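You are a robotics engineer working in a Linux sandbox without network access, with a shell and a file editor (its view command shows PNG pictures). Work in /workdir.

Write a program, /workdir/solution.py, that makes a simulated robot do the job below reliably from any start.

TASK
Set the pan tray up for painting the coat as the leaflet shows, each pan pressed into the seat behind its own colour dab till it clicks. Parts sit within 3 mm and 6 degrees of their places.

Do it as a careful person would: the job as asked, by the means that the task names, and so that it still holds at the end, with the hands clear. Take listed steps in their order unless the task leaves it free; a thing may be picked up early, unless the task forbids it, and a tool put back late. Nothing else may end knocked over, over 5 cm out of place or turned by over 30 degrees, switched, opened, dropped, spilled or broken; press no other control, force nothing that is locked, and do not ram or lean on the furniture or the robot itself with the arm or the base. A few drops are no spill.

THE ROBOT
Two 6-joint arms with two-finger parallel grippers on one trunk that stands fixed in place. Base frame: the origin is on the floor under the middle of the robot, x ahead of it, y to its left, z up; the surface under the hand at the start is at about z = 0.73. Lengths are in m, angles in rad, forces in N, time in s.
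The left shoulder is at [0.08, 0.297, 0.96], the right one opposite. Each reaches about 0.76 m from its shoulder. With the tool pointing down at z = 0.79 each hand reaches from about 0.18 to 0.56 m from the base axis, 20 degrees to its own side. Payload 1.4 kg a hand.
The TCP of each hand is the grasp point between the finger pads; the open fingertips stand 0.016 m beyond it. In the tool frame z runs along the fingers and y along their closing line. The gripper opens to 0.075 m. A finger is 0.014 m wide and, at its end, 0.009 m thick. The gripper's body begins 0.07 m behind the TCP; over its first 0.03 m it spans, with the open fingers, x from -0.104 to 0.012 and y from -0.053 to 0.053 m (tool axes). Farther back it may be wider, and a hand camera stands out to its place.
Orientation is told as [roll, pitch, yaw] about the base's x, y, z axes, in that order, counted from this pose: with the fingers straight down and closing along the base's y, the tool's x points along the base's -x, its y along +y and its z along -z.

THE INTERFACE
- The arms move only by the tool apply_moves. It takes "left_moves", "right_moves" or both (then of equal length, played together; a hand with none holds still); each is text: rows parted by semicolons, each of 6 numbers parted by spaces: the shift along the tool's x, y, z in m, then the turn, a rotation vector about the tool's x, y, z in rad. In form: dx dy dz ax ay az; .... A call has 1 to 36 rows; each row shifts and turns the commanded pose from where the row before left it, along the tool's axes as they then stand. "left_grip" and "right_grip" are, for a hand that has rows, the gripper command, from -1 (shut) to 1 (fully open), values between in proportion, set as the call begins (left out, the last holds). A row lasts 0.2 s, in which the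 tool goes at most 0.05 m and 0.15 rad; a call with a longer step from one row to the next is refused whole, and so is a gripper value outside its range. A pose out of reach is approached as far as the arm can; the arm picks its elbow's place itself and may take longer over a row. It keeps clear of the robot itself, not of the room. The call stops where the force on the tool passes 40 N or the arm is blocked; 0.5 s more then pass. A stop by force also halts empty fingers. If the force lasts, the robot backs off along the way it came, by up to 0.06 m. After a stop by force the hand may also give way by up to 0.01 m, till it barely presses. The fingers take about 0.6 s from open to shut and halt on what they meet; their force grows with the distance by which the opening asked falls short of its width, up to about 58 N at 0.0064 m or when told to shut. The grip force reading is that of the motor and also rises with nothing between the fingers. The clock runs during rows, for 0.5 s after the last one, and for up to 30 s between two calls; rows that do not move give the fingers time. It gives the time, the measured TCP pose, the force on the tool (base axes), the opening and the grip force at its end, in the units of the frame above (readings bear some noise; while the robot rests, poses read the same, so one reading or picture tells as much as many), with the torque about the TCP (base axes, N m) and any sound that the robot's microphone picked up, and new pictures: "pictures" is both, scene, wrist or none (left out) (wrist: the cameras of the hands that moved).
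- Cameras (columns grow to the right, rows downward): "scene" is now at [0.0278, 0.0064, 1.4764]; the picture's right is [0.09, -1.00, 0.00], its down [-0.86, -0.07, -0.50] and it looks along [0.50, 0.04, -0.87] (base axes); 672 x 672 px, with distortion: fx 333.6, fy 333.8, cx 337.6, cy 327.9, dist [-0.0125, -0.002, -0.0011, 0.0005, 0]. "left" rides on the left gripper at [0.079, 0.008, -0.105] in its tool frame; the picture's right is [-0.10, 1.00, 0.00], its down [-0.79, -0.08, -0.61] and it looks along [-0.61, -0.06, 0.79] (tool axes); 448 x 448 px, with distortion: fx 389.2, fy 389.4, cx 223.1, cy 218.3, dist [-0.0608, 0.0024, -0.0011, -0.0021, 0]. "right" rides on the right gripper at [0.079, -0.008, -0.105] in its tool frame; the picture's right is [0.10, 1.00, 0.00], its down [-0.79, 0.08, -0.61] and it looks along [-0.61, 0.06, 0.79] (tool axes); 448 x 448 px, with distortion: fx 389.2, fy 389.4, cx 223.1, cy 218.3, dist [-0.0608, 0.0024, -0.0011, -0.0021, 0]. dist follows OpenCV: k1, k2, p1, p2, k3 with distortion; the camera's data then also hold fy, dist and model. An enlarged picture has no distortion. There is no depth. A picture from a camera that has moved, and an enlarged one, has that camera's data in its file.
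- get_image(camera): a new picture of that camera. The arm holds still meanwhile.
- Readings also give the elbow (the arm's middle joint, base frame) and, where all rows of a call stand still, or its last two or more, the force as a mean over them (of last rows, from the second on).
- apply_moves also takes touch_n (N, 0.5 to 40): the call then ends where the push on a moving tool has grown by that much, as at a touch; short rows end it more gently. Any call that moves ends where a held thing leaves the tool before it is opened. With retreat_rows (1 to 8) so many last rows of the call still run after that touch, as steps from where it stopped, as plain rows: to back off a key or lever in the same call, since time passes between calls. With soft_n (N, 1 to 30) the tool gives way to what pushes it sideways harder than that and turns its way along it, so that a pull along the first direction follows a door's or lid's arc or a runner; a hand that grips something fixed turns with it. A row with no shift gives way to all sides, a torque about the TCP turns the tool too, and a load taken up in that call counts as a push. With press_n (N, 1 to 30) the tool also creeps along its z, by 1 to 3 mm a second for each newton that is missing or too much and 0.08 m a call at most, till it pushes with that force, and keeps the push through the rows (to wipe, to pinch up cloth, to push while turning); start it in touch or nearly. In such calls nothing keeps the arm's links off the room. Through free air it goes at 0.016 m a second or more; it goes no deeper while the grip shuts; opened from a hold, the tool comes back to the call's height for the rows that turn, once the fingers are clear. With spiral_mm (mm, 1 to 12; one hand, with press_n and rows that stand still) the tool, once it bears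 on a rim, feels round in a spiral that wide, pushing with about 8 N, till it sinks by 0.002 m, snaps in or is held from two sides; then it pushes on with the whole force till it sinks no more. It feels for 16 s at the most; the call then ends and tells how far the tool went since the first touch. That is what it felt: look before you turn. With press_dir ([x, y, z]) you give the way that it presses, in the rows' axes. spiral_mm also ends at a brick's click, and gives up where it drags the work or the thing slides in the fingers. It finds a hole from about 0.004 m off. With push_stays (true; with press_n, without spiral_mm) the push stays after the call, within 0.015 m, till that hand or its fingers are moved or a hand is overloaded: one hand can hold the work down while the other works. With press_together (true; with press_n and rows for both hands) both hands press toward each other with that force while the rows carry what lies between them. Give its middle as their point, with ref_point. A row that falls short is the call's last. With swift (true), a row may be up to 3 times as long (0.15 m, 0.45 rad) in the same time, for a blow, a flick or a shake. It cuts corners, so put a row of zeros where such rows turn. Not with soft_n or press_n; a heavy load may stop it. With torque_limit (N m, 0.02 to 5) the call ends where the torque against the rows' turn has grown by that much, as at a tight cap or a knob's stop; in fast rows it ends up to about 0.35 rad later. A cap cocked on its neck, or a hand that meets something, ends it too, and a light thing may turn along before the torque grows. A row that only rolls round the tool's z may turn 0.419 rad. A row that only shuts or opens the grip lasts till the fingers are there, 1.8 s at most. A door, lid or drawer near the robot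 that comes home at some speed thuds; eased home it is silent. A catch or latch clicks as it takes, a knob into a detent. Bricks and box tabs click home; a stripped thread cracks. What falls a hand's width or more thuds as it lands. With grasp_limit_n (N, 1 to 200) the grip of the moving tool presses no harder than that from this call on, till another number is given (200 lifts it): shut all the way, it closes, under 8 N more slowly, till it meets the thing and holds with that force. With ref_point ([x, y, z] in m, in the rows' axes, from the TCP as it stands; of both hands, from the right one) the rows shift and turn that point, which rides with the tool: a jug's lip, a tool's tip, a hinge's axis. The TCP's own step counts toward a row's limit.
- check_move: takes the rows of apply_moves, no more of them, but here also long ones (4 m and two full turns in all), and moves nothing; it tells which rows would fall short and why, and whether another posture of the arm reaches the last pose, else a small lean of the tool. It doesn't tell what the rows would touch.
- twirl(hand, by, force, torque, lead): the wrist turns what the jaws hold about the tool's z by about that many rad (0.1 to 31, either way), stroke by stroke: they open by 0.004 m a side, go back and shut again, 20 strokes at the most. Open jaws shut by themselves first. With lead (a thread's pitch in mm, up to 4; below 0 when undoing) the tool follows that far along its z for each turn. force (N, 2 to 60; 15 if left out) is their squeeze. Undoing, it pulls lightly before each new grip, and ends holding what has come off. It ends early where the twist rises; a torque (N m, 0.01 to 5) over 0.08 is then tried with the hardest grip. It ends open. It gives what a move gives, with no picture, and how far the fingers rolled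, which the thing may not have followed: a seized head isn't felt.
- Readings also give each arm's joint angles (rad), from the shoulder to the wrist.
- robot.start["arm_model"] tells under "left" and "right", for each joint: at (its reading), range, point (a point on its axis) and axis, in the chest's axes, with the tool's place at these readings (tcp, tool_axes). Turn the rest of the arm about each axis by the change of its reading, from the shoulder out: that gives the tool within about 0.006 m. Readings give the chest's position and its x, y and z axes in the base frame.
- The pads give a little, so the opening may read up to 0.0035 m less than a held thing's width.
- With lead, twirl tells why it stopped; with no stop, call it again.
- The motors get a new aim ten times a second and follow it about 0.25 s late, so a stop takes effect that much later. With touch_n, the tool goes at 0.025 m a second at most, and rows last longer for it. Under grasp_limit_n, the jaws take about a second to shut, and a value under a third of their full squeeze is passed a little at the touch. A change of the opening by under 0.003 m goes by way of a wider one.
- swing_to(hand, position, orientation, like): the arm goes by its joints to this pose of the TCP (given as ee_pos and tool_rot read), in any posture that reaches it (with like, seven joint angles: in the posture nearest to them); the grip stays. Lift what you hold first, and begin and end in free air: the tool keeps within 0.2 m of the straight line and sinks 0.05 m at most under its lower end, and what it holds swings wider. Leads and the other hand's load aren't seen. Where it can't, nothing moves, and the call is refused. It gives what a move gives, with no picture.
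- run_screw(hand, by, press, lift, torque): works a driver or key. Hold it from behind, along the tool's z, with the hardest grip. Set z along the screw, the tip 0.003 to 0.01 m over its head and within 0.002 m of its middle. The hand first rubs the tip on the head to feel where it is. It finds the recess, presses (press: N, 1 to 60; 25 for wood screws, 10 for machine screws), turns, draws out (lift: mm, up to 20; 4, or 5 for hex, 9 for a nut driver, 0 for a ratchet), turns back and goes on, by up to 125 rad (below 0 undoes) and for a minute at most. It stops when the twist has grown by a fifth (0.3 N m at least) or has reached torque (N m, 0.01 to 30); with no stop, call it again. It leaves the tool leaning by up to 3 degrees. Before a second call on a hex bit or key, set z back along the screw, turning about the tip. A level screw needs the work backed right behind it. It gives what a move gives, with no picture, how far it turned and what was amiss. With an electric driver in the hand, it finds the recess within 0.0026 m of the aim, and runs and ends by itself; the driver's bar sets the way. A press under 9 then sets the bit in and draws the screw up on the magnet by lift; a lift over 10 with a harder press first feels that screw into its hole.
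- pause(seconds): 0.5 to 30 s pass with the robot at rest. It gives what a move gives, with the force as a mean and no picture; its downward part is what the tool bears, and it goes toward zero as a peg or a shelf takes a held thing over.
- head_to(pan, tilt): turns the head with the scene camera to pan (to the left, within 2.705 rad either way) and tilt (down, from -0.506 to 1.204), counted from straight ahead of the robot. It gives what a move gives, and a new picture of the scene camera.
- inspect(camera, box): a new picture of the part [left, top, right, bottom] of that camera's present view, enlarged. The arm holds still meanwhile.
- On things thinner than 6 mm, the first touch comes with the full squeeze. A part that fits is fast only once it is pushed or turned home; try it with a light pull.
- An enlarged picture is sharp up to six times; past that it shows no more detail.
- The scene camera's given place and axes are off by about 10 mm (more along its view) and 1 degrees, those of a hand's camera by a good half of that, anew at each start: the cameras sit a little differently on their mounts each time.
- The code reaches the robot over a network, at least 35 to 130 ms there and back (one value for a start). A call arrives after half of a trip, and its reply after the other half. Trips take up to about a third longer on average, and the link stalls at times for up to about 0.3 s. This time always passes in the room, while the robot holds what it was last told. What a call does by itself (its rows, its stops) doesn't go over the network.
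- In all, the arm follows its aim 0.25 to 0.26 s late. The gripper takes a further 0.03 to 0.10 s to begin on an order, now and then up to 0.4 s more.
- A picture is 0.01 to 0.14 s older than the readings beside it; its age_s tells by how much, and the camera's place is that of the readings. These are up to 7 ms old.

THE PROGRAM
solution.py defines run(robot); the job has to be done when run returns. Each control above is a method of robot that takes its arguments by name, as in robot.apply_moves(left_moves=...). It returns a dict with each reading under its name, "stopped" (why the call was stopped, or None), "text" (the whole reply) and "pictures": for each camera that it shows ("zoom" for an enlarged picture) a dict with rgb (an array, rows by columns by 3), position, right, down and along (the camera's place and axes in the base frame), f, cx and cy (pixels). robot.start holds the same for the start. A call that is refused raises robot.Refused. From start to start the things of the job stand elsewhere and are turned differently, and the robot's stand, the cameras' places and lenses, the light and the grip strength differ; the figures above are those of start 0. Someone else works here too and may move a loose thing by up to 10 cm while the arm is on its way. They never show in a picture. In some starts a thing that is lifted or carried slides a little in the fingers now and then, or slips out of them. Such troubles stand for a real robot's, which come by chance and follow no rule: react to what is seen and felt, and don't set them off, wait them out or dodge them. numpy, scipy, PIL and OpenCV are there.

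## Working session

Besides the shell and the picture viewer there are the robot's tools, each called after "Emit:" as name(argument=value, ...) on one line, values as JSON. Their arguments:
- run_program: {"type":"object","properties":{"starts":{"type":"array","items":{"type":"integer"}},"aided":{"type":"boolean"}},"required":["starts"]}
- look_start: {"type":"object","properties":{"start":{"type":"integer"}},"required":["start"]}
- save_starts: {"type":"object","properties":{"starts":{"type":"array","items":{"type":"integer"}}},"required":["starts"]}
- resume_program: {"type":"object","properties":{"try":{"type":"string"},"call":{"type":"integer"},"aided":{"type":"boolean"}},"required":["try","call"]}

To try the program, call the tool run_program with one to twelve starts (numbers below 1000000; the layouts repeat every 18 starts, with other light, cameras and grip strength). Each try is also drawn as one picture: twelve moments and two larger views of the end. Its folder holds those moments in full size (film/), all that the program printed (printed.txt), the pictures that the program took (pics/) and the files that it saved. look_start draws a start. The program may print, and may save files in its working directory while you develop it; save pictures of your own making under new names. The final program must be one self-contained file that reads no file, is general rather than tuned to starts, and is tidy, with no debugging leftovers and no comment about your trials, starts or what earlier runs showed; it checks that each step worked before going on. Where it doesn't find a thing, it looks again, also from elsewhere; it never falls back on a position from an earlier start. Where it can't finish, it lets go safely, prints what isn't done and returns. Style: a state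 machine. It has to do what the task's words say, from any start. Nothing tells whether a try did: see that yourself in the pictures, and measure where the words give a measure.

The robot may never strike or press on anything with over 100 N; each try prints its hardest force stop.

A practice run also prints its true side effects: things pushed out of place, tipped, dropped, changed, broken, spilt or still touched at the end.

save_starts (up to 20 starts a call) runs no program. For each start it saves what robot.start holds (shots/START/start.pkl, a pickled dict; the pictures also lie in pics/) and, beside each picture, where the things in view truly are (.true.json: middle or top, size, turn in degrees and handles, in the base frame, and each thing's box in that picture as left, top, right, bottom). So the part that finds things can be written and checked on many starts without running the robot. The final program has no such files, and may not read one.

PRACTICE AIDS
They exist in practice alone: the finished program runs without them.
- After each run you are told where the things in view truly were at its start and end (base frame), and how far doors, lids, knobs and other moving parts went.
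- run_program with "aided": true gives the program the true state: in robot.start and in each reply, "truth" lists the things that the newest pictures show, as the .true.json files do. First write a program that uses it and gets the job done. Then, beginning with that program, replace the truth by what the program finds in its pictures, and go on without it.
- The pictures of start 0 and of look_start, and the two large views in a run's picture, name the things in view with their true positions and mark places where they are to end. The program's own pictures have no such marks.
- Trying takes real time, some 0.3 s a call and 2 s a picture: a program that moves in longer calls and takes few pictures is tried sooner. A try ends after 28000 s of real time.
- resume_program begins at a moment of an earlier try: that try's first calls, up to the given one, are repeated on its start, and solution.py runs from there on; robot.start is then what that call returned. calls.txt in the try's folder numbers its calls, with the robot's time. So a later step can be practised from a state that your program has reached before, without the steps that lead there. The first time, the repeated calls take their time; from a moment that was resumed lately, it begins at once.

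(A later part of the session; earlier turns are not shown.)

Emit:
run_program(starts=[0,2,5,6,11,12,13,14,15,17], aided=true)

```text
start 0: the program ran to its end; ended at 927 s after 582 calls; force stops 0; side effects: none; picture: runs/020_start0/film.png
truly, at the start (base frame, m): steel dipper middle [0.466, -0.22, 0.753], turned 25.0 degrees; mixing dish middle [0.535, -0.164, 0.747], turned -10.0 degrees; black brush rest middle [0.279, -0.041, 0.75], turned -45.0 degrees; blue sable brush middle [0.326, -0.222, 0.751], turned -180.0 degrees; yellow sable brush middle [0.386, -0.222, 0.751], turned -180.0 degrees; olive green pan middle [0.32, 0.335, 0.745], turned -90.0 degrees; ultramarine blue pan middle [0.32, 0.277, 0.745], turned -90.0 degrees; lemon yellow pan middle [0.32, 0.219, 0.745], turned -90.0 degrees; crimson red pan middle [0.395, 0.335, 0.745], turned -90.0 degrees; chestnut orange pan middle [0.395, 0.277, 0.745], turned -90.0 degrees; rose pink pan middle [0.395, 0.219, 0.745], turned -90.0 degrees; white pan middle [0.47, 0.335, 0.745], turned -90.0 degrees; black pan middle [0.47, 0.277, 0.745], turned -90.0 degrees; violet pan middle [0.463, 0.201, 0.745], turned -112.0 degrees; umber brown pan middle [0.545, 0.335, 0.745], turned -90.0 degrees; pan tray middle [0.45, 0.03, 0.755], turned -90.0 degrees
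truly, at the end (base frame, m): steel dipper middle [0.459, -0.067, 0.764], turned 38.0 degrees; steel dipper middle [0.518, -0.067, 0.764], turned -141.0 degrees; mixing dish middle [0.391, -0.068, 0.758], turned -6.0 degrees; black brush rest middle [0.386, 0.083, 0.761], turned -90.0 degrees; blue sable brush middle [0.4, 0.055, 0.77], turned -1.0 degrees; yellow sable brush middle [0.372, 0.056, 0.77], turned -179.0 degrees; olive green pan middle [0.454, 0.064, 0.756], turned 90.0 degrees; ultramarine blue pan middle [0.454, 0.101, 0.756], turned -90.0 degrees; lemon yellow pan middle [0.518, 0.101, 0.756], turned -90.0 degrees; crimson red pan middle [0.518, 0.027, 0.756], turned -90.0 degrees; chestnut orange pan middle [0.518, 0.064, 0.756], turned -90.0 degrees; rose pink pan middle [0.518, -0.01, 0.756], turned -90.0 degrees; white pan middle [0.518, 0.138, 0.756], turned 90.0 degrees; black pan middle [0.454, -0.01, 0.756], turned -90.0 degrees; violet pan middle [0.454, 0.138, 0.756], turned -90.0 degrees; umber brown pan middle [0.454, 0.027, 0.756], turned 90.0 degrees
real 1283 cpu 206 calls 582 catches 10 pops 1

start 2: the program ran to its end; ended at 974 s after 642 calls; force stops 0; side effects: none; picture: runs/020_start2/film.png
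truly, at the start (base frame, m): steel dipper middle [0.495, -0.137, 0.753], turned -16.0 degrees; mixing dish middle [0.34, 0.191, 0.747], turned -50.0 degrees; black brush rest middle [0.727, -0.168, 0.742], turned -85.0 degrees; blue sable brush middle [0.376, -0.122, 0.751], turned 180.0 degrees; yellow sable brush middle [0.436, -0.122, 0.751], turned 180.0 degrees; olive green pan middle [0.37, 0.435, 0.745], turned -90.0 degrees; ultramarine blue pan middle [0.37, 0.377, 0.745], turned -90.0 degrees; lemon yellow pan middle [0.37, 0.319, 0.745], turned -90.0 degrees; crimson red pan middle [0.445, 0.435, 0.745], turned -90.0 degrees; chestnut orange pan middle [0.445, 0.377, 0.745], turned -90.0 degrees; rose pink pan middle [0.445, 0.319, 0.745], turned -90.0 degrees; white pan middle [0.52, 0.435, 0.745], turned -90.0 degrees; black pan middle [0.52, 0.377, 0.745], turned -90.0 degrees; violet pan middle [0.52, 0.319, 0.745], turned -90.0 degrees; umber brown pan middle [0.582, 0.419, 0.745], turned 150.0 degrees; pan tray work mat middle [0.49, 0.13, 0.742], turned -90.0 degrees
truly, at the end (base frame, m): steel dipper middle [0.569, 0.032, 0.764], turned -90.0 degrees; steel dipper middle [0.508, 0.033, 0.764], turned -46.0 degrees; mixing dish middle [0.44, 0.032, 0.758], turned 176.0 degrees; black brush rest middle [0.436, 0.182, 0.761], turned 90.0 degrees; blue sable brush middle [0.45, 0.155, 0.77], turned -1.0 degrees; yellow sable brush middle [0.423, 0.155, 0.77], turned 180.0 degrees; olive green pan middle [0.504, 0.164, 0.756], turned 90.0 degrees; ultramarine blue pan middle [0.504, 0.201, 0.756], turned 90.0 degrees; lemon yellow pan middle [0.568, 0.201, 0.756], turned -90.0 degrees; crimson red pan middle [0.568, 0.127, 0.756], turned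 -90.0 degrees; chestnut orange pan middle [0.568, 0.164, 0.756], turned -90.0 degrees; rose pink pan middle [0.568, 0.09, 0.756], turned -90.0 degrees; white pan middle [0.568, 0.238, 0.756], turned -90.0 degrees; black pan middle [0.504, 0.09, 0.756], turned 90.0 degrees; violet pan middle [0.504, 0.238, 0.756], turned -90.0 degrees; umber brown pan middle [0.504, 0.127, 0.756], turned 90.0 degrees
real 1365 cpu 215 calls 642 catches 10 pops 0

start 5: the program ran to its end; ended at 1000 s after 645 calls; force stops 0; side effects: none; picture: runs/020_start5/film.png
truly, at the start (base frame, m): steel dipper middle [0.363, -0.085, 0.751], turned -172.0 degrees; mixing dish middle [0.586, -0.115, 0.747], turned -40.0 degrees; blue sable brush middle [0.426, -0.172, 0.751], turned -180.0 degrees; yellow sable brush middle [0.486, -0.172, 0.751], turned -180.0 degrees; olive green pan middle [0.42, 0.385, 0.745], turned -90.0 degrees; ultramarine blue pan middle [0.419, 0.336, 0.745], turned 31.0 degrees; lemon yellow pan middle [0.42, 0.269, 0.745], turned -90.0 degrees; crimson red pan middle [0.495, 0.385, 0.745], turned -90.0 degrees; chestnut orange pan middle [0.495, 0.327, 0.745], turned -90.0 degrees; rose pink pan middle [0.495, 0.269, 0.745], turned -90.0 degrees; white pan middle [0.57, 0.385, 0.745], turned -90.0 degrees; black pan middle [0.585, 0.322, 0.745], turned 147.0 degrees; violet pan middle [0.57, 0.269, 0.745], turned -90.0 degrees; umber brown pan middle [0.657, 0.397, 0.745], turned -26.0 degrees; pan tray work mat middle [0.54, 0.08, 0.742], turned -90.0 degrees; pan tray middle [0.55, 0.08, 0.755], turned -90.0 degrees
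truly, at the end (base frame, m): steel dipper middle [0.559, -0.015, 0.764], turned -57.0 degrees; steel dipper middle [0.767, -0.236, 0.745], turned 2.0 degrees; mixing dish middle [0.492, -0.015, 0.758], turned 124.0 degrees; black brush rest middle [0.488, 0.135, 0.761], turned -90.0 degrees; blue sable brush middle [0.502, 0.107, 0.77], turned 180.0 degrees; yellow sable brush middle [0.474, 0.106, 0.77], turned 0.0 degrees; olive green pan middle [0.556, 0.116, 0.756], turned -90.0 degrees; ultramarine blue pan middle [0.556, 0.153, 0.756], turned 89.0 degrees; lemon yellow pan middle [0.62, 0.153, 0.756], turned -91.0 degrees; crimson red pan middle [0.62, 0.079, 0.756], turned -90.0 degrees; chestnut orange pan middle [0.62, 0.116, 0.756], turned -90.0 degrees; rose pink pan middle [0.619, 0.042, 0.756], turned -91.0 degrees; white pan middle [0.62, 0.19, 0.756], turned -90.0 degrees; black pan middle [0.555, 0.042, 0.756], turned 90.0 degrees; violet pan middle [0.556, 0.19, 0.756], turned -90.0 degrees; umber brown pan middle [0.556, 0.079, 0.756], turned 90.0 degrees
[317] back dipper: no hand can get hold of it
[321] back dipper: no hand can get hold of it
[323] back dipper: no hand can get hold of it
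[325] back dipper: no hand can get hold of it
[377] mixing dish: the right hand does not get to its aim
[397] mixing dish: the right hand does not get to its aim
[571] blue brush: it does not sit in its seat
[645] Not done: back dipper is not in its place.
real 1484 cpu 280 calls 645 catches 10 pops 0

start 6: the program ran to its end; ended at 939 s after 608 calls; force stops 0; side effects: none; picture: runs/020_start6/film.png
truly, at the start (base frame, m): steel dipper middle [0.327, -0.02, 0.753], turned 159.0 degrees; steel dipper middle [0.607, -0.123, 0.753], turned 18.0 degrees; mixing dish middle [0.309, -0.178, 0.745], turned 150.0 degrees; blue sable brush middle [0.376, -0.172, 0.751], turned -180.0 degrees; yellow sable brush middle [0.436, -0.172, 0.751], turned -180.0 degrees; olive green pan middle [0.37, 0.385, 0.745], turned -90.0 degrees; ultramarine blue pan middle [0.37, 0.327, 0.745], turned -90.0 degrees; lemon yellow pan middle [0.37, 0.269, 0.745], turned -90.0 degrees; crimson red pan middle [0.445, 0.385, 0.745], turned -90.0 degrees; chestnut orange pan middle [0.445, 0.327, 0.745], turned -90.0 degrees; rose pink pan middle [0.445, 0.269, 0.745], turned -90.0 degrees; white pan middle [0.52, 0.385, 0.745], turned -90.0 degrees; black pan middle [0.533, 0.34, 0.745], turned 92.0 degrees; violet pan middle [0.53, 0.255, 0.745], turned 43.0 degrees; umber brown pan middle [0.6, 0.365, 0.745], turned 120.0 degrees; pan tray work mat middle [0.49, 0.08, 0.742], turned -90.0 degrees
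truly, at the end (base frame, m): steel dipper middle [0.509, -0.018, 0.764], turned 114.0 degrees; steel dipper middle [0.569, -0.018, 0.764], turned 33.0 degrees; mixing dish middle [0.441, -0.018, 0.758], turned -140.0 degrees; black brush rest middle [0.437, 0.133, 0.761], turned 90.0 degrees; blue sable brush middle [0.451, 0.105, 0.77], turned -1.0 degrees; yellow sable brush middle [0.423, 0.104, 0.77], turned 0.0 degrees; olive green pan middle [0.504, 0.114, 0.756], turned 90.0 degrees; ultramarine blue pan middle [0.504, 0.151, 0.756], turned 90.0 degrees; lemon yellow pan middle [0.568, 0.151, 0.756], turned -90.0 degrees; crimson red pan middle [0.568, 0.077, 0.756], turned -90.0 degrees; chestnut orange pan middle [0.568, 0.114, 0.756], turned -90.0 degrees; rose pink pan middle [0.568, 0.04, 0.756], turned -90.0 degrees; white pan middle [0.569, 0.188, 0.756], turned -90.0 degrees; black pan middle [0.504, 0.04, 0.756], turned 90.0 degrees; violet pan middle [0.505, 0.188, 0.756], turned -90.0 degrees; umber brown pan middle [0.504, 0.077, 0.756], turned 90.0 degrees
[167] pan 5 of the back row: it is not where it was
real 1307 cpu 197 calls 608 catches 10 pops 0

start 11: the program ran to its end; ended at 1030 s after 718 calls; force stops 0; side effects: none; picture: runs/020_start11/film.png
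truly, at the start (base frame, m): steel dipper middle [0.355, -0.067, 0.749], turned -158.0 degrees; steel dipper middle [0.356, -0.26, 0.749], turned -42.0 degrees; mixing dish middle [0.555, -0.174, 0.747], turned -150.0 degrees; blue sable brush middle [0.426, -0.222, 0.751], turned -180.0 degrees; yellow sable brush middle [0.486, -0.222, 0.751], turned -180.0 degrees; olive green pan middle [0.42, 0.335, 0.745], turned -90.0 degrees; ultramarine blue pan middle [0.415, 0.286, 0.745], turned 160.0 degrees; lemon yellow pan middle [0.402, 0.22, 0.745], turned 152.0 degrees; crimson red pan middle [0.495, 0.335, 0.745], turned -90.0 degrees; chestnut orange pan middle [0.495, 0.277, 0.745], turned -90.0 degrees; rose pink pan middle [0.495, 0.219, 0.745], turned -90.0 degrees; white pan middle [0.559, 0.355, 0.745], turned -104.0 degrees; black pan middle [0.57, 0.277, 0.745], turned -90.0 degrees; violet pan middle [0.558, 0.229, 0.745], turned -71.0 degrees; umber brown pan middle [0.645, 0.335, 0.745], turned -90.0 degrees; pan tray work mat middle [0.54, 0.03, 0.742], turned -90.0 degrees
truly, at the end (base frame, m): steel dipper middle [0.619, -0.067, 0.764], turned 105.0 degrees; steel dipper middle [0.559, -0.067, 0.764], turned -111.0 degrees; mixing dish middle [0.491, -0.068, 0.758], turned 58.0 degrees; black brush rest middle [0.487, 0.083, 0.761], turned -90.0 degrees; blue sable brush middle [0.501, 0.055, 0.77], turned 0.0 degrees; yellow sable brush middle [0.473, 0.054, 0.77], turned -1.0 degrees; olive green pan middle [0.554, 0.064, 0.756], turned -90.0 degrees; ultramarine blue pan middle [0.554, 0.101, 0.756], turned -90.0 degrees; lemon yellow pan middle [0.618, 0.101, 0.756], turned 90.0 degrees; crimson red pan middle [0.618, 0.027, 0.756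], turned -90.0 degrees; chestnut orange pan middle [0.618, 0.064, 0.756], turned -90.0 degrees; rose pink pan middle [0.618, -0.01, 0.756], turned -90.0 degrees; white pan middle [0.618, 0.138, 0.756], turned -90.0 degrees; black pan middle [0.554, -0.01, 0.756], turned -90.0 degrees; violet pan middle [0.554, 0.138, 0.756], turned -90.0 degrees; umber brown pan middle [0.554, 0.027, 0.756], turned -90.0 degrees
real 1498 cpu 248 calls 718 catches 10 pops 1

start 12: the program ran to its end; ended at 1166 s after 732 calls; force stops 0; side effects: none; picture: runs/020_start12/film.png
truly, at the start (base frame, m): steel dipper middle [0.459, -0.219, 0.753], turned -73.0 degrees; mixing dish middle [0.389, -0.334, 0.744], turned 60.0 degrees; black brush rest middle [0.258, -0.35, 0.742], turned -137.0 degrees; blue sable brush middle [0.226, -0.222, 0.751], turned 180.0 degrees; yellow sable brush middle [0.286, -0.222, 0.751], turned 180.0 degrees; olive green pan middle [0.22, 0.335, 0.745], turned -90.0 degrees; ultramarine blue pan middle [0.22, 0.277, 0.745], turned -90.0 degrees; lemon yellow pan middle [0.22, 0.219, 0.745], turned -90.0 degrees; crimson red pan middle [0.295, 0.335, 0.745], turned -90.0 degrees; chestnut orange pan middle [0.295, 0.277, 0.745], turned -90.0 degrees; rose pink pan middle [0.276, 0.231, 0.745], turned 47.0 degrees; white pan middle [0.37, 0.335, 0.745], turned -90.0 degrees; black pan middle [0.37, 0.277, 0.745], turned -90.0 degrees; violet pan middle [0.37, 0.219, 0.745], turned -90.0 degrees; umber brown pan middle [0.427, 0.315, 0.745], turned 135.0 degrees; pan tray middle [0.35, 0.03, 0.755], turned -90.0 degrees
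truly, at the end (base frame, m): steel dipper middle [0.418, -0.068, 0.764], turned 152.0 degrees; steel dipper middle [0.358, -0.068, 0.764], turned -92.0 degrees; mixing dish middle [0.29, -0.068, 0.758], turned -124.0 degrees; black brush rest middle [0.286, 0.083, 0.761], turned 90.0 degrees; blue sable brush middle [0.3, 0.052, 0.77], turned -180.0 degrees; yellow sable brush middle [0.272, 0.055, 0.77], turned -180.0 degrees; olive green pan middle [0.354, 0.064, 0.756], turned -91.0 degrees; ultramarine blue pan middle [0.354, 0.101, 0.756], turned -90.0 degrees; lemon yellow pan middle [0.418, 0.101, 0.756], turned -90.0 degrees; crimson red pan middle [0.418, 0.027, 0.756], turned 90.0 degrees; chestnut orange pan middle [0.418, 0.064, 0.756], turned -90.0 degrees; rose pink pan middle [0.418, -0.01, 0.756], turned -90.0 degrees; white pan middle [0.418, 0.138, 0.756], turned -90.0 degrees; black pan middle [0.354, -0.01, 0.756], turned -90.0 degrees; violet pan middle [0.354, 0.138, 0.756], turned -91.0 degrees; umber brown pan middle [0.354, 0.027, 0.756], turned 90.0 degrees
[537] brush rest: it does not go into its seat
[598] blue brush: the fingers did not close on it
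[609] blue brush: the fingers did not close on it
[624] blue brush: the fingers did not close on it
[649] blue brush: the right arm was stopped: stopped in row 2 (right hand): the held thing left the tool; the commanded pose is now the measured one
real 1676 cpu 331 calls 732 catches 10 pops 0

start 13: the program ran to its end; ended at 1641 s after 1133 calls; force stops 0; side effects: none; picture: runs/020_start13/film.png
truly, at the start (base frame, m): steel dipper middle [0.397, -0.154, 0.753], turned -24.0 degrees; steel dipper middle [0.209, -0.164, 0.75], turned -55.0 degrees; mixing dish middle [0.503, -0.32, 0.739], turned -2.0 degrees; black brush rest middle [0.39, -0.29, 0.747], turned 10.0 degrees; blue sable brush middle [0.276, -0.172, 0.751], turned 180.0 degrees; yellow sable brush middle [0.336, -0.172, 0.751], turned 180.0 degrees; olive green pan middle [0.27, 0.385, 0.745], turned -90.0 degrees; ultramarine blue pan middle [0.27, 0.327, 0.745], turned -90.0 degrees; lemon yellow pan middle [0.27, 0.269, 0.745], turned -90.0 degrees; crimson red pan middle [0.345, 0.385, 0.745], turned -90.0 degrees; chestnut orange pan middle [0.345, 0.327, 0.745], turned -90.0 degrees; rose pink pan middle [0.33, 0.267, 0.745], turned -99.0 degrees; white pan middle [0.42, 0.385, 0.745], turned -90.0 degrees; black pan middle [0.431, 0.327, 0.745], turned -159.0 degrees; violet pan middle [0.42, 0.269, 0.745], turned -90.0 degrees; umber brown pan middle [0.488, 0.392, 0.745], turned -138.0 degrees
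truly, at the end (base frame, m): steel dipper middle [0.469, -0.018, 0.764], turned -40.0 degrees; steel dipper middle [0.408, -0.018, 0.764], turned 161.0 degrees; mixing dish middle [0.34, -0.017, 0.758], turned -109.0 degrees; black brush rest middle [0.336, 0.133, 0.761], turned -90.0 degrees; blue sable brush middle [0.35, 0.102, 0.77], turned -180.0 degrees; yellow sable brush middle [0.323, 0.105, 0.77], turned -179.0 degrees; olive green pan middle [0.404, 0.114, 0.756], turned 90.0 degrees; ultramarine blue pan middle [0.404, 0.151, 0.756], turned 90.0 degrees; lemon yellow pan middle [0.468, 0.151, 0.756], turned -90.0 degrees; crimson red pan middle [0.468, 0.077, 0.756], turned 90.0 degrees; chestnut orange pan middle [0.468, 0.114, 0.756], turned 90.0 degrees; rose pink pan middle [0.468, 0.04, 0.756], turned 90.0 degrees; white pan middle [0.468, 0.188, 0.756], turned -90.0 degrees; black pan middle [0.404, 0.04, 0.756], turned 90.0 degrees; violet pan middle [0.404, 0.188, 0.756], turned -90.0 degrees; umber brown pan middle [0.404, 0.077, 0.756], turned 90.0 degrees
[509] front dipper: it does not go into its seat
[663] front dipper: it does not go into its seat
[952] brush rest: it does not go into its seat
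[1063] blue brush: it does not sit in its seat
real 2173 cpu 398 calls 1133 catches 10 pops 0

start 14: the program ran to its end; ended at 1014 s after 674 calls; force stops 0; side effects: none; picture: runs/020_start14/film.png
truly, at the start (base frame, m): steel dipper middle [0.368, -0.314, 0.745], turned 19.0 degrees; mixing dish middle [0.275, 0.055, 0.747], turned -51.0 degrees; black brush rest middle [0.574, -0.169, 0.75], turned -24.0 degrees; blue sable brush middle [0.326, -0.172, 0.751], turned 180.0 degrees; yellow sable brush middle [0.386, -0.172, 0.751], turned 180.0 degrees; olive green pan middle [0.32, 0.385, 0.745], turned -90.0 degrees; ultramarine blue pan middle [0.32, 0.327, 0.745], turned -90.0 degrees; lemon yellow pan middle [0.32, 0.269, 0.745], turned -90.0 degrees; crimson red pan middle [0.395, 0.385, 0.745], turned -90.0 degrees; chestnut orange pan middle [0.395, 0.327, 0.745], turned -90.0 degrees; rose pink pan middle [0.395, 0.269, 0.745], turned -90.0 degrees; white pan middle [0.47, 0.385, 0.745], turned -90.0 degrees; black pan middle [0.47, 0.327, 0.745], turned -90.0 degrees; violet pan middle [0.47, 0.269, 0.745], turned -90.0 degrees; pan tray middle [0.45, 0.08, 0.755], turned -90.0 degrees; pan tray work mat middle [0.44, 0.08, 0.742], turned -90.0 degrees
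truly, at the end (base frame, m): steel dipper middle [0.519, -0.018, 0.764], turned -116.0 degrees; steel dipper middle [0.459, -0.018, 0.764], turned 31.0 degrees; mixing dish middle [0.391, -0.018, 0.758], turned -25.0 degrees; black brush rest middle [0.386, 0.133, 0.761], turned 90.0 degrees; blue sable brush middle [0.401, 0.105, 0.77], turned -179.0 degrees; yellow sable brush middle [0.372, 0.103, 0.77], turned -1.0 degrees; olive green pan middle [0.454, 0.114, 0.756], turned 90.0 degrees; ultramarine blue pan middle [0.454, 0.151, 0.756], turned 90.0 degrees; lemon yellow pan middle [0.518, 0.151, 0.756], turned -90.0 degrees; crimson red pan middle [0.518, 0.077, 0.756], turned 90.0 degrees; chestnut orange pan middle [0.518, 0.114, 0.756], turned 90.0 degrees; rose pink pan middle [0.518, 0.04, 0.756], turned -90.0 degrees; white pan middle [0.518, 0.188, 0.756], turned 90.0 degrees; black pan middle [0.454, 0.04, 0.756], turned 90.0 degrees; violet pan middle [0.454, 0.188, 0.756], turned -90.0 degrees; umber brown pan middle [0.454, 0.077, 0.756], turned -90.0 degrees
[632] yellow brush: it does not sit in its seat
real 1410 cpu 222 calls 674 catches 10 pops 0

start 15: the program ran to its end; ended at 910 s after 612 calls; force stops 0; side effects: none; picture: runs/020_start15/film.png
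truly, at the start (base frame, m): steel dipper middle [0.546, -0.403, 0.745], turned -112.0 degrees; mixing dish middle [0.608, -0.202, 0.747], turned -81.0 degrees; black brush rest middle [0.397, -0.095, 0.75], turned 64.0 degrees; blue sable brush middle [0.426, -0.222, 0.751], turned -180.0 degrees; yellow sable brush middle [0.486, -0.222, 0.751], turned -180.0 degrees; olive green pan middle [0.42, 0.335, 0.745], turned -90.0 degrees; ultramarine blue pan middle [0.42, 0.277, 0.745], turned -90.0 degrees; lemon yellow pan middle [0.417, 0.207, 0.745], turned 53.0 degrees; crimson red pan middle [0.495, 0.335, 0.745], turned -90.0 degrees; chestnut orange pan middle [0.475, 0.275, 0.745], turned 52.0 degrees; rose pink pan middle [0.495, 0.219, 0.745], turned -90.0 degrees; white pan middle [0.551, 0.335, 0.745], turned -148.0 degrees; black pan middle [0.57, 0.277, 0.745], turned -90.0 degrees; violet pan middle [0.57, 0.219, 0.745], turned -90.0 degrees; umber brown pan middle [0.645, 0.335, 0.745], turned -90.0 degrees; pan tray work mat middle [0.54, 0.03, 0.742], turned -90.0 degrees
truly, at the end (base frame, m): steel dipper middle [0.619, -0.068, 0.764], turned 63.0 degrees; steel dipper middle [0.559, -0.068, 0.764], turned -9.0 degrees; mixing dish middle [0.491, -0.068, 0.758], turned -62.0 degrees; black brush rest middle [0.487, 0.083, 0.761], turned 90.0 degrees; blue sable brush middle [0.501, 0.055, 0.77], turned -1.0 degrees; yellow sable brush middle [0.473, 0.056, 0.77], turned -176.0 degrees; olive green pan middle [0.554, 0.064, 0.756], turned -90.0 degrees; ultramarine blue pan middle [0.554, 0.101, 0.756], turned -90.0 degrees; lemon yellow pan middle [0.618, 0.101, 0.756], turned 90.0 degrees; crimson red pan middle [0.618, 0.027, 0.756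], turned -90.0 degrees; chestnut orange pan middle [0.618, 0.064, 0.756], turned 90.0 degrees; rose pink pan middle [0.618, -0.01, 0.756], turned 90.0 degrees; white pan middle [0.618, 0.138, 0.756], turned -89.0 degrees; black pan middle [0.554, -0.01, 0.756], turned -90.0 degrees; violet pan middle [0.554, 0.138, 0.756], turned -90.0 degrees; umber brown pan middle [0.554, 0.027, 0.756], turned -90.0 degrees
[474] mixing dish: it does not sit in its seat
real 1360 cpu 232 calls 612 catches 10 pops 1

start 17: the program ran to its end; ended at 969 s after 650 calls; force stops 0; side effects: none; picture: runs/020_start17/film.png
truly, at the start (base frame, m): steel dipper middle [0.456, -0.363, 0.753], turned 106.0 degrees; steel dipper middle [0.527, -0.332, 0.753], turned -87.0 degrees; mixing dish middle [0.665, -0.317, 0.739], turned 133.0 degrees; black brush rest middle [0.328, -0.149, 0.75], turned -167.0 degrees; blue sable brush middle [0.326, -0.272, 0.751], turned -180.0 degrees; yellow sable brush middle [0.386, -0.272, 0.751], turned -180.0 degrees; olive green pan middle [0.301, 0.269, 0.745], turned 84.0 degrees; ultramarine blue pan middle [0.32, 0.227, 0.745], turned -90.0 degrees; lemon yellow pan middle [0.32, 0.169, 0.745], turned -90.0 degrees; crimson red pan middle [0.395, 0.285, 0.745], turned -90.0 degrees; chestnut orange pan middle [0.401, 0.214, 0.745], turned 104.0 degrees; rose pink pan middle [0.395, 0.169, 0.745], turned -90.0 degrees; white pan middle [0.47, 0.285, 0.745], turned -90.0 degrees; black pan middle [0.47, 0.227, 0.745], turned -90.0 degrees; violet pan middle [0.47, 0.169, 0.745], turned -90.0 degrees; umber brown pan middle [0.545, 0.285, 0.745], turned -90.0 degrees
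truly, at the end (base frame, m): steel dipper middle [0.458, -0.118, 0.764], turned 148.0 degrees; steel dipper middle [0.518, -0.117, 0.764], turned -74.0 degrees; mixing dish middle [0.391, -0.118, 0.758], turned 109.0 degrees; black brush rest middle [0.386, 0.033, 0.761], turned 90.0 degrees; blue sable brush middle [0.4, 0.005, 0.77], turned -179.0 degrees; yellow sable brush middle [0.372, 0.004, 0.77], turned -179.0 degrees; olive green pan middle [0.454, 0.014, 0.756], turned 90.0 degrees; ultramarine blue pan middle [0.454, 0.051, 0.756], turned -90.0 degrees; lemon yellow pan middle [0.518, 0.051, 0.756], turned -90.0 degrees; crimson red pan middle [0.518, -0.023, 0.756], turned -90.0 degrees; chestnut orange pan middle [0.518, 0.014, 0.756], turned 90.0 degrees; rose pink pan middle [0.518, -0.06, 0.756], turned -90.0 degrees; white pan middle [0.518, 0.088, 0.756], turned -90.0 degrees; black pan middle [0.454, -0.06, 0.756], turned -90.0 degrees; violet pan middle [0.454, 0.088, 0.756], turned -90.0 degrees; umber brown pan middle [0.454, -0.023, 0.756], turned -90.0 degrees
[222] pan 4 of the back row: it does not click, and is to be set in anew
real 1445 cpu 262 calls 650 catches 10 pops 0
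```

```bash
cd /workdir; head -8 runs/020_start5/trace.txt | cut -c1-200; awk -F'[][ ]' '$2>=312 && $2<=440' runs/020_start5/trace.txt | cut -c1-220
```

```text
[5 t6.2] start tray [565.69  56.35] missing [] doubted []
[5 t6.2]   choose
[7 t42.7]   bearing 0.95 d [ 12.4 -18.1  -2.4   2.3  -2.   -0.6] 
[7 t42.7]   mount [ 4.98  1.98 -5.39]
[7 t42.7]   choose
[10 t55.4]   bearing 0.90 d [ 15.6 -25.5  -1.3  -1.7  -1.8  -0.7] 
[10 t55.4]   mount [ 1.45  6.91 -2.95]
[10 t55.4] == pan 1 of the back row at [588. 360. 745.] tilt 0: left c14.0 w24/38 lean 30,30 slack 73,29 
[314 t455.9]   MOVE {} F [-0.3, -1.6, -3.0] w 0.0227  heard: snap
[314 t455.9]   sink 7 miss [ 0.3 -0.5 -0.4] lead [ 0.2  2.4 -1.2] Fz -3.0
[314 t455.9]   pressed: clicked True offers 0
[317 t458.7]   bearing 0.92 d [-0.4  1.  -0.   0.   0.1  0.1] 
[317 t458.7]   check 0.84 off [-0.3 -0.4 -1.8 -0.7  0.7  0.4] home True
[317 t458.7]   choose
[317 t458.7] PRINT back dipper: no hand can get hold of it
[318 t464.2]   recover
[321 t470.8] survey tray [565.69  56.35] missing [] doubted []
[321 t470.8]   choose
[321 t470.8] PRINT back dipper: no hand can get hold of it
[321 t470.8]   recover
[323 t470.8] survey tray [565.69  56.35] missing [] doubted []
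[323 t470.8]   choose
[323 t470.8] PRINT back dipper: no hand can get hold of it
[323 t470.8]   recover
[325 t470.8] survey tray [565.69  56.35] missing [] doubted []
[325 t470.8]   choose
[325 t470.8] PRINT back dipper: no hand can get hold of it
[325 t470.8]   recover
[327 t470.8] survey tray [565.69  56.35] missing [] doubted []
[327 t470.8] == front dipper at [ 376. -109.  751.] tilt 23: right c8.5 w38/52 lean 18,30 slack 25,45 
[329 t500.8]   spot 0.84 d [-0.9 -0.7  2.5  0.   0.   0. ] err [  5.8 -25.9   2.    2.3  -2.   -0.6]
[330 t507.8] == front dipper at [ 376. -109.  752.] tilt 25: left c9.0 w38/52 lean 16,30 slack 21,3 
[332 t514.9]   spot 0.81 d [-4.5 -4.4 -2.1  0.  -0.   0. ] err [  6.7 -25.7   0.4  -1.   -1.6  -0.9]
[335 t518.4]   spot 0.84 d [-1.7 -0.7 -0.1  0.   0.  -0. ] err [  5.  -26.4   0.2  -1.   -1.6  -0.9]
[340 t524.7]   feel 0.77 w 37.0 grip-plan [-0.6 -0.2  0.5 -0.1 -1.   0.1]
[342 t532.6]   feel 0.79 w 37.0 grip-plan [-0.8 -0.2  1.  -0.1 -1.7  0.1]
[342 t532.6]   bearing 0.84 d [-0.8 -0.8 -0.5  0.   0.2 -0.2] off [-0.2 -4.8 25.5 -0.7 -0.7  0. ]
[344 t536.5]   feel 0.85 w 37.0 grip-plan [-1.  -0.2  1.2 -0.1 -2.   0.1]
[344 t536.5]   bearing 0.86 d [ 0.  -0.7  0.4  0.  -0.3  0.1] off [-0.  -0.8 11.4 -0.4 -0.6  0. ]
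[356 t550.1]   sink 12 miss [ 0.5 -0.3  1.1] lead [ -2.6   0.4 -15.5] Fz 4.7
[357 t550.1]   feel 0.86 w 37.0 grip-plan [-1.  -0.3  1.1 -0.1 -2.1  0. ]
[357 t550.1]   bearing 0.86 d [ 0.3  0.6  0.3 -0.   0.   0. ] off [ 0.7  0.2  1.4 -0.1 -0.2 -0. ]
[358 t553.0]   pressed: clicked False offers 0
[362 t556.9]   bearing 0.89 d [-0.4 -0.1 -0.9  0.1  0.   0.1] 
[362 t556.9]   check 0.84 off [ 0.6 -0.3  0.5  0.8 -1.3  0. ] home True
[363 t565.8] == mixing dish at [ 600. -139.  747.] tilt 1: right c8.7 w52/66 lean 19,20 slack 12,54 
[365 t572.1]   spot 0.83 d [-3.8 -7.6  0.4 -0.4 -1.   0. ] err [ -0.  -31.5  -0.2   1.9  -3.   -0.6]
[369 t576.6]   spot 0.80 d [-4.1 -2.3 -1.5 -0.1  0.1  0. ] err [ -3.7 -33.6  -1.7   1.8  -2.9  -0.6]
[377 t585.9] PRINT mixing dish: the right hand does not get to its aim
[379 t589.0]   recover
[382 t595.0] survey tray [565.69  56.35] missing [] doubted []
[382 t595.0] == mixing dish at [ 599. -139.  747.] tilt 1: right c8.8 w52/66 lean 20,20 slack 11,54 
[384 t606.7]   spot 0.78 d [-3.4 -8.7  0.4 -0.5 -0.6  0. ] err [  1.4 -32.5  -0.1   1.8  -2.6  -0.6]
[387 t610.5]   spot 0.80 d [-0.4 -0.3  0.6  0.1 -0.3  0. ] err [  0.2 -33.2   0.4   2.   -2.9  -0.6]
[394 t618.5]   feel 0.79 w 49.4 grip-plan [-5.4  0.4 -4.6  0.  -0.7 -0. ]
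[396 t622.3]   feel 0.83 w 49.4 grip-plan [-5.5  0.5 -4.5  0.  -2.  -0. ]
[396 t622.3]   bearing 0.36 d [0. 0. 0. 0. 0. 0.] off [-29.8 -40.2  10.6  -6.9   5.7   0. ]
[396 t622.3]   bearing 0.73 d [-17.  -18.1 -27.9   1.1  -0.1   0.6] off [-46.8 -58.  -17.2  -5.9   5.6   0. ]
[397 t629.1] PRINT mixing dish: the right hand does not get to its aim
[399 t635.3]   recover
[400 t635.3]   feel 0.76 w 49.4 grip-plan [-0.   0.  -0.   0.  -0.2 -0. ]
[422 t658.1]   sink 21 miss [  0.8   0.2 -20.8] lead [ -2.8  -0.8 -13. ] Fz 7.5
[428 t667.9] survey tray [567.11  58.21] missing [] doubted []
[428 t667.9] == mixing dish at [426. -48. 747.] tilt 1: right c5.8 w52/66 lean 10,10 slack 27,19 
[430 t680.5]   spot 0.80 d [2.4 6.4 3.4 0.7 1.7 0. ] err [  8.3 -27.4  -0.5   3.2  -0.5  -0.5]
[433 t684.3]   spot 0.81 d [ 0.1 -0.1  0.3  0.   0.1  0. ] err [  8.7 -27.6  -0.1   3.2  -0.3  -0.5]
[440 t692.4]   feel 0.76 w 49.4 grip-plan [ 0.1  0.3 -1.6  0.2  0.   0. ]
```

```bash
cd /workdir; awk -F'[][ ]' '$2>=420 && $2<=700' runs/020_start12/trace.txt | cut -c1-200
```

```text
[421 t667.7]   spot 0.89 d [-0.   0.7 -0.6 -0.2  0.1  0. ] err [-24.6 -12.   -2.4   0.7  -4.6  -4. ]
[426 t672.4]   feel 0.49 w 7.1 grip-plan [-0.1  0.4  0.3 -0.6  0.4  0. ]
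[428 t680.1]   feel 0.51 w 7.1 grip-plan [-0.   0.4  0.3 -0.6  0.7  0. ]
[428 t680.1]   bearing 0.91 d [ 0.7  1.7 -2.9 -0.   0.5  0. ] off [ 3.9  2.5 21.5  0.3  0.4 -0.1]
[430 t683.5]   feel 0.58 w 7.1 grip-plan [-0.   0.5  0.3 -0.6  0.7  0.1]
[430 t683.5]   bearing 0.90 d [ 0.7 -0.5 -0.1 -0.  -0.1 -0.2] off [ 1.2 -0.8 10.4  0.   0.6 -0.2]
[440 t694.7]   sink 10 miss [-0.   0.1  4.8] lead [  0.7   0.2 -15.1] Fz 5.3
[441 t694.7]   feel 0.60 w 7.1 grip-plan [ 3.3  1.1 -4.1 -0.6  4.   0.3]
[441 t694.7]   bearing 0.87 d [-1.   0.8  0.4 -0.   0.   0.2] off [-4.4  1.5  9.5  0.   3.2 -0.1]
[443 t699.5]   pressed: clicked False offers 1
[444 t699.5]   feel 0.53 w 7.1 grip-plan [ 3.5  1.1 -4.4 -0.6  4.2  0.3]
[444 t699.5]   bearing 0.88 d [ 0.3 -0.  -0.7  0.1 -0.1  0.1] off [-4.8  1.2 10.4 -0.1  3.5 -0.1]
[448 t703.8]   feel 0.63 w 7.1 grip-plan [ 3.7  1.1 -4.6 -0.6  4.4  0.4]
[448 t703.8]   bearing 0.91 d [ 0.3 -0.1  0.3  0.1  0.2 -0.2] off [-0.4 -0.3 10.9  0.1  1.1 -0.4]
[457 t713.8]   sink 9 miss [-0.7  0.2  8.1] lead [  3.3   3.  -15.7] Fz 5.0
[458 t713.8]   feel 0.64 w 7.1 grip-plan [ 3.8  1.1 -4.8 -0.6  4.4  0.4]
[458 t713.8]   bearing 0.89 d [ 0.4 -0.3  0.1  0.  -0.1  0. ] off [-0.4 -0.1  8.4  0.1 -0.1  0.2]
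[460 t717.3]   pressed: clicked False offers 2
[461 t717.3]   feel 0.57 w 7.1 grip-plan [ 3.9  1.1 -4.9 -0.6  4.5  0.4]
[461 t717.3]   bearing 0.89 d [-0.3  0.7 -0.4  0.1 -0.1  0.1] off [-0.8 -0.7  9.3 -0.2  0.1  0.2]
[468 t725.6]   sink 7 miss [-0.6 -0.4  7.9] lead [  1.9   0.2 -14.6] Fz 3.2
[469 t725.6]   feel 0.61 w 7.1 grip-plan [ 3.9  1.1 -4.9 -0.6  4.5  0.4]
[469 t725.6]   bearing 0.89 d [-1.3  0.4  0.5 -0.   0.   0.2] off [-0.4 -0.1  8.5 -0.1  0.   0.2]
[471 t729.4]   pressed: clicked False offers 3
[472 t729.4]   feel 0.51 w 7.1 grip-plan [ 3.9  1.2 -5.  -0.6  4.6  0.4]
[472 t729.4]   bearing 0.89 d [ 0.8 -0.4 -0.4  0.   0.  -0.2] off [-1.2 -1.2 14.5 -0.3  0.2  0.2]
[482 t740.6]   sink 10 miss [ 0.  -0.1  8.1] lead [ -1.2  -1.3 -16.6] Fz 4.9
[483 t740.6]   feel 0.59 w 7.1 grip-plan [ 4.   1.1 -5.  -0.6  4.5  0.4]
[483 t740.6]   bearing 0.90 d [ 0.4  0.   0.4 -0.   0.  -0.1] off [-1.1 -0.2  8.5 -0.1 -0.  -0. ]
[485 t744.2]   pressed: clicked False offers 4
[486 t744.2]   feel 0.56 w 7.1 grip-plan [ 4.   1.1 -5.  -0.6  4.6  0.4]
[486 t744.2]   bearing 0.88 d [-0.2  0.2 -0.7 -0.1 -0.   0.1] off [-1.   0.4 16.3  0.1 -0.  -0. ]
[490 t748.3]   feel 0.56 w 7.1 grip-plan [ 4.   1.1 -5.  -0.6  4.6  0.4]
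[490 t748.3]   bearing 0.87 d [-0.9  0.5  0.5  0.1  0.   0.2] off [-0.9  0.5 12.8  0.   0.1 -0. ]
[495 t755.5]   sink 5 miss [ 0.   0.5 10.6] lead [ -0.9  -3.  -15.9] Fz 5.0
[496 t755.5]   feel 0.62 w 7.1 grip-plan [ 4.   1.1 -5.  -0.6  4.6  0.4]
[496 t755.5]   bearing 0.89 d [ 0.1  0.1  0.7 -0.   0.  -0.1] off [ 0.1  2.2 11.4  0.4 -0.   0. ]
[498 t759.1]   pressed: clicked False offers 5
[499 t759.1]   feel 0.55 w 7.1 grip-plan [ 4.   1.1 -5.1 -0.6  4.6  0.4]
[499 t759.1]   bearing 0.88 d [ 0.3 -0.5 -0.7  0.   0.  -0. ] off [-0.3  1.6 15.2  0.   0.3  0.1]
[502 t762.2]   feel 0.54 w 7.1 grip-plan [ 4.   1.1 -5.1 -0.7  4.6  0.4]
[502 t762.2]   bearing 0.87 d [-0.4  0.2  0.2 -0.1 -0.   0.1] off [-0.6  1.2 13.4  0.3  0.1  0.1]
[508 t770.8]   sink 6 miss [0.4 1.  8.5] lead [ -1.4  -3.9 -14.4] Fz 3.4
[509 t770.8]   feel 0.60 w 7.1 grip-plan [ 4.1  1.1 -5.2 -0.6  4.7  0.4]
[509 t770.8]   bearing 0.89 d [-0.3  0.3  0.2  0.1  0.1  0.1] off [ 0.1 -0.2  8.7  0.2  0.   0.1]
[511 t774.2]   pressed: clicked False offers 6
[512 t774.2]   feel 0.55 w 7.1 grip-plan [ 4.1  1.1 -5.2 -0.7  4.7  0.4]
[512 t774.2]   bearing 0.88 d [-0.2  0.  -0.3 -0.  -0.2 -0.1] off [ 0.3  0.3 14.8  0.2  0.2  0.1]
[521 t784.1]   sink 9 miss [ 0.3 -0.   8.8] lead [ -1.3  -2.3 -15.1] Fz 3.4
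[522 t784.1]   feel 0.56 w 7.1 grip-plan [ 4.1  1.1 -5.2 -0.7  4.7  0.4]
[522 t784.1]   bearing 0.90 d [ 1.1 -0.6  0.1 -0.   0.1  0. ] off [ 4.4 -0.6  9.   0.1 -0.   0.1]
[524 t787.9]   pressed: clicked False offers 7
[525 t787.9]   feel 0.61 w 7.1 grip-plan [ 4.1  1.1 -5.3 -0.7  4.7  0.4]
[525 t787.9]   bearing 0.92 d [ 0.  -0.2 -0.2  0.1 -0.1 -0.1] off [ 4.  -0.3 15.7  0.7 -0.4  0.1]
[530 t793.0]   feel 0.52 w 7.1 grip-plan [ 4.2  1.1 -5.3 -0.7  4.8  0.4]
[530 t793.0]   bearing 0.85 d [ 0.7 -0.1  0.2  0.   0.1 -0.1] off [ 1.2  0.3 12.4 -0.  -0.  -0.2]
[535 t800.8]   sink 5 miss [0.6 0.1 8.5] lead [ -3.8  -0.2 -15.4] Fz 5.1
[536 t800.8]   feel 0.56 w 7.1 grip-plan [ 4.3  1.1 -5.4 -0.7  4.8  0.4]
[536 t800.8]   bearing 0.88 d [ 0.3 -0.4  0.1 -0.1 -0.1 -0.1] off [-2.1 -0.3  8.6  0.2 -0.1 -0.2]
[537 t803.3]   pressed: clicked False offers 8
[537 t803.3] PRINT brush rest: it does not go into its seat
[539 t810.8]   recover
[540 t810.8]   feel 0.61 w 7.1 grip-plan [ 0.  0.  0.  0. -0.  0.]
[549 t820.6]   sink 8 miss [ 0.9 -0.   4.6] lead [ -1.7  -0.1 -12.3] Fz 6.6
[555 t829.0] survey tray [338.4   26.78] missing [] doubted []
[555 t829.0] == brush rest at [ 384. -169.  750.] tilt 1: right c3.8 w54/68 lean 1,0 slack 51,33 
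[557 t839.1]   spot 0.74 d [ 4.5 -1.5  0.5 -0.9  0.9  0. ] err [-15.7  -6.7  -4.4   0.7  -2.8  -4.1]
[560 t842.3]   spot 0.67 d [-0.6  0.2  0.5 -0.1  0.1 -0. ] err [-15.9  -6.3  -4.    0.6  -2.7  -4.1]
[566 t849.0]   feel 0.65 w 52.3 grip-plan [-0.7  1.6  0.   0.1 -0.7  0.2]
[568 t856.4]   feel 0.71 w 52.3 grip-plan [-0.7  1.6  0.1  0.1 -0.8  0.2]
[568 t856.4]   bearing 0.88 d [-0.6  2.1 -4.9  0.6  0.4 -0.2] off [ 1.3  3.7 20.8  1.3 -0.  -0.8]
[571 t861.0]   feel 0.68 w 52.3 grip-plan [-0.8  1.6  0.2  0.1 -1.1  0.2]
[571 t861.0]   bearing 0.84 d [-0.4 -0.1 -0.2  0.2 -0.   0.1] off [-0.5  0.9 11.3  0.6  0.1  0. ]
[583 t875.2]   sink 12 miss [ 0.5  0.7 -0.4] lead [ -1.3  -4.1 -14.8] Fz 6.1
[584 t875.2]   feel 0.69 w 52.3 grip-plan [-0.5  1.6  0.2  0.1 -0.2  0.2]
[584 t875.2]   bearing 0.89 d [-0.2 -0.1  0.4  0.2 -0.1  0.1] off [ 0.2  0.3  0.  -0.7 -0.1 -0. ]
[585 t877.5]   pressed: clicked False offers 0
[589 t881.2]   bearing 0.93 d [ 0.3  0.3 -0.9  0.2 -0.1 -0.1] 
[589 t881.2]   check 0.76 off [ 0.2  0.3 -0.6 -0.1  0.1 -0.2] home True
[589 t881.2] == blue brush at [ 213. -224.  751.] tilt 0: right c3.5 w10/24 lean 20,0 slack 36,35 
[591 t887.2]   bearing stands 0.81 d [ 1.7  1.8 -0.1 -0.9 -1.3 -0.2] 
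[591 t887.2]   spot 0.91 d [ 1.7  1.8 -0.1 -0.9 -1.3 -0.2] err [-25.1  -0.7  -5.2   1.6  -4.9  -4.3]
[594 t891.4]   bearing stands 0.76 d [ 0.9 -0.7  0.4 -0.4 -0.5 -0.1] 
[594 t891.4]   spot 0.88 d [ 0.9 -0.7  0.4 -0.4 -0.5 -0.1] err [-25.   -1.4  -4.7   1.4  -5.1  -4.3]
[598 t897.1] PRINT blue brush: the fingers did not close on it
[599 t898.9]   recover
[602 t904.5] survey tray [338.4   26.78] missing [] doubted []
[602 t904.5] == blue brush at [ 213. -224.  751.] tilt 0: right c6.5 w10/24 lean 20,0 slack 36,35 
[604 t913.9]   bearing stands 0.75 d [ 2.6  0.6 -0.1 -1.  -1.4 -0.4] 
[604 t913.9]   spot 0.82 d [ 2.6  0.6 -0.1 -1.  -1.4 -0.4] err [-24.2  -2.2  -5.    1.5  -5.   -4.5]
[606 t916.8]   bearing stands 0.79 d [ 0.2 -0.7  0.2 -0.1  0.   0. ] 
[606 t916.8]   spot 0.87 d [ 0.2 -0.7  0.2 -0.1  0.   0. ] err [-24.   -2.5  -4.9   1.4  -5.   -4.5]
[609 t921.6] PRINT blue brush: the fingers did not close on it
[611 t924.1]   recover
[614 t929.9] survey tray [338.4   26.78] missing [] doubted ['mixing dish']
[614 t929.9]   choose
[615 t940.5]   revisit
[616 t940.5]   bearing 0.90 d [-0.4 -0.4  0.3 -0.2  0.2  0. ] 
[616 t940.5]   check 0.70 off [ 0.3 -0.2 -0.1 -1.6 -1.  -0. ] home True
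[616 t940.5] == blue brush at [ 212. -224.  751.] tilt 0: right c7.5 w10/24 lean 28,20 slack 30,53 
[618 t945.1]   bearing stands 0.77 d [-0.   0.7 -0.6 -0.7 -0.8 -0.3] 
[618 t945.1]   spot 0.93 d [-0.   0.7 -0.6 -0.7 -0.8 -0.3] err [-25.6  -3.3  -4.4   1.5  -4.4  -4.4]
[621 t949.7]   bearing stands 0.82 d [ 0.4  0.4  0.5 -0.9 -0.1  0. ] 
[621 t949.7]   spot 0.86 d [ 0.4  0.4  0.5 -0.9 -0.1  0. ] err [-25.1  -0.8  -3.7   0.6  -4.4  -4.3]
[624 t954.4] PRINT blue brush: the fingers did not close on it
[625 t956.2]   recover
[628 t961.4] survey tray [338.4   26.78] missing [] doubted ['mixing dish']
[628 t961.4]   choose
[629 t970.9]   revisit
[630 t970.9]   bearing 0.89 d [ 0.3 -0.3  0.2 -0.  -0.1 -0.1] 
[630 t970.9]   check 0.71 off [-0.2  0.2 -1.5 -1.6  0.8 -0. ] home True
[630 t970.9] == blue brush at [ 212. -223.  751.] tilt 0: right c10.6 w10/24 lean 28,20 slack 29,53 
[632 t981.1]   bearing stands 0.83 d [-0.1  0.5 -0.7 -0.6 -0.6 -0.1] 
[632 t981.1]   spot 0.90 d [-0.1  0.5 -0.7 -0.6 -0.6 -0.1] err [-25.3  -3.6  -4.7   1.6  -4.3  -4.2]
[635 t985.8]   bearing stands 0.80 d [ 0.4  0.9  0.7 -1.  -0.2 -0.1] 
[635 t985.8]   spot 0.87 d [ 0.4  0.9  0.7 -1.  -0.2 -0.1] err [-25.1  -0.3  -3.6   0.7  -4.4  -4.3]
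[640 t991.9]   feel 0.56 w 7.5 grip-plan [-0.1 -0.4 -0.3 -0.1 -0.1 -0.3]
[642 t997.1]   feel 0.45 w 7.5 grip-plan [-0.1 -0.8 -0.3 -0.2 -0.1 -0.7]
[642 t997.1]   bearing 0.85 d [-3.4  1.9 -0.4  0.3  0.9  0.2] off [-1.1  2.4 23.1  0.5 -0.   0.3]
[644 t1001.0]   feel 0.52 w 7.5 grip-plan [-0.1 -1.  -0.3 -0.1 -0.1 -0.4]
[644 t1001.0]   bearing 0.81 d [ 0.3 -0.2  0.  -0.  -0.  -0. ] off [ 1.   0.9 12.5  0.2 -0.  -0.3]
[649 t1008.7]   MOVE {} F [-0.2, 0.7, -0.1] w 0.0 stopped in row 2 (right hand): the held thing left the tool; the commanded pose is now the measured one 
[649 t1008.7]   pressed: clicked False offers 0
[649 t1008.7] PRINT blue brush: the right arm was stopped: stopped in row 2 (right hand): the held thing left the tool; the commanded pose is now the measured one
[650 t1010.2]   recover
[653 t1016.2] survey tray [338.4   26.78] missing [] doubted ['mixing dish', 'brush rest']
[653 t1016.2]   choose
[654 t1030.8]   revisit
[655 t1030.8]   bearing 0.89 d [ 0.1 -0.3 -0.3  0.1 -0.1  0. ] 
[655 t1030.8]   check 0.72 off [-0.1  0.  -1.1 -1.8  0.5 -0. ] home True
[655 t1030.8]   choose
[656 t1034.9]   revisit
[657 t1034.9]   bearing 0.90 d [ 0.9 -0.   0.1 -0.2  0.3  0. ] 
[657 t1034.9]   check 0.81 off [ 0.1  0.4  0.1 -0.2 -0.8 -0.4] home True
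[658 t1042.7] == blue brush at [285.  52. 778.] tilt 0: left c2.0 w10/24 lean 0,0 slack 48,49 
[660 t1048.1]   bearing 0.82 d [-0.6 -0.1 -0.4  0.1 -0.2  0.1] 
[660 t1048.1]   spot 0.79 d [-0.6 -0.1 -0.4  0.1 -0.2  0.1] err [-13.6  -2.3  -4.1   0.9  -1.1   2.6]
[660 t1048.1] == blue brush at [288.  53. 770.] tilt 0: left c2.0 w10/24 lean 0,0 slack 50,49 
[662 t1052.5]   bearing 0.84 d [-0.9 -1.4 -0.1 -0.  -0.  -0.2] 
[662 t1052.5]   spot 0.78 d [-0.9 -1.4 -0.1 -0.  -0.  -0.2] err [-14.7  -3.6  -4.2   0.9  -1.1   2.4]
[664 t1056.0]   bearing 0.82 d [ 0.2  0.6  0.2 -0.   0.1 -0.1] 
[664 t1056.0]   spot 0.72 d [ 0.2  0.6  0.2 -0.   0.1 -0.1] err [-14.2  -2.8  -4.    0.8  -1.    2.3]
[670 t1064.0]   feel 0.78 w 8.3 grip-plan [-0.6 -0.  -0.5 -0.   0.   0.1]
[672 t1066.3]   feel 0.78 w 8.3 grip-plan [-0.7  0.  -0.5 -0.  -0.   0.1]
[672 t1066.3]   bearing 0.87 d [ 1.1  1.  -0.1  0.1  0.   0.3] off [ 2.9  1.9 22.8 -0.   0.   0.3]
[675 t1071.4]   feel 0.85 w 8.3 grip-plan [-0.8 -0.  -0.5 -0.  -0.1 -0. ]
[675 t1071.4]   bearing 0.87 d [ 0.9  0.5  0.4 -0.1  0.  -0. ] off [ 0.5  0.9 10.9  0.1 -0.   0.1]
[687 t1086.1]   sink 12 miss [ 1.  -0.8 -1.1] lead [ -4.3   6.  -15.8] Fz 9.6
[688 t1086.1]   feel 0.84 w 8.3 grip-plan [-0.8  0.1 -0.5 -0.  -0.1 -0.2]
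[688 t1086.1]   bearing 0.86 d [-0.7 -0.6  0.6 -0.  -0.  -0.3] off [ 0.3 -1.5 -0.5 -0.2  0.   0.1]
[689 t1089.2]   pressed: clicked False offers 0
[692 t1092.0]   bearing 0.83 d [-0.4 -0.6 -1.3  0.1 -0.2  0.1] 
[692 t1092.0]   check 0.72 off [ 0.3 -1.2 -0.   0.  -0.  -0. ] home True
[693 t1100.7] == yellow brush at [ 273. -224.  751.] tilt 1: right c2.2 w10/24 lean 1,0 slack 31,38 
[695 t1105.1]   bearing stands 0.76 d [ 3.4  3.4 -0.1  0.7 -0.5 -0.1] 
[695 t1105.1]   spot 0.93 d [ 3.4  3.4 -0.1  0.7 -0.5 -0.1] err [-22.   -2.3  -4.6   2.7  -4.2  -4.3]
[697 t1107.9]   bearing stands 0.74 d [-0.   0.1 -0.1 -0.  -0.1  0. ] 
[697 t1107.9]   spot 0.96 d [-0.   0.1 -0.1 -0.  -0.1  0. ] err [-22.2  -2.1  -4.7   2.7  -4.3  -4.2]
```

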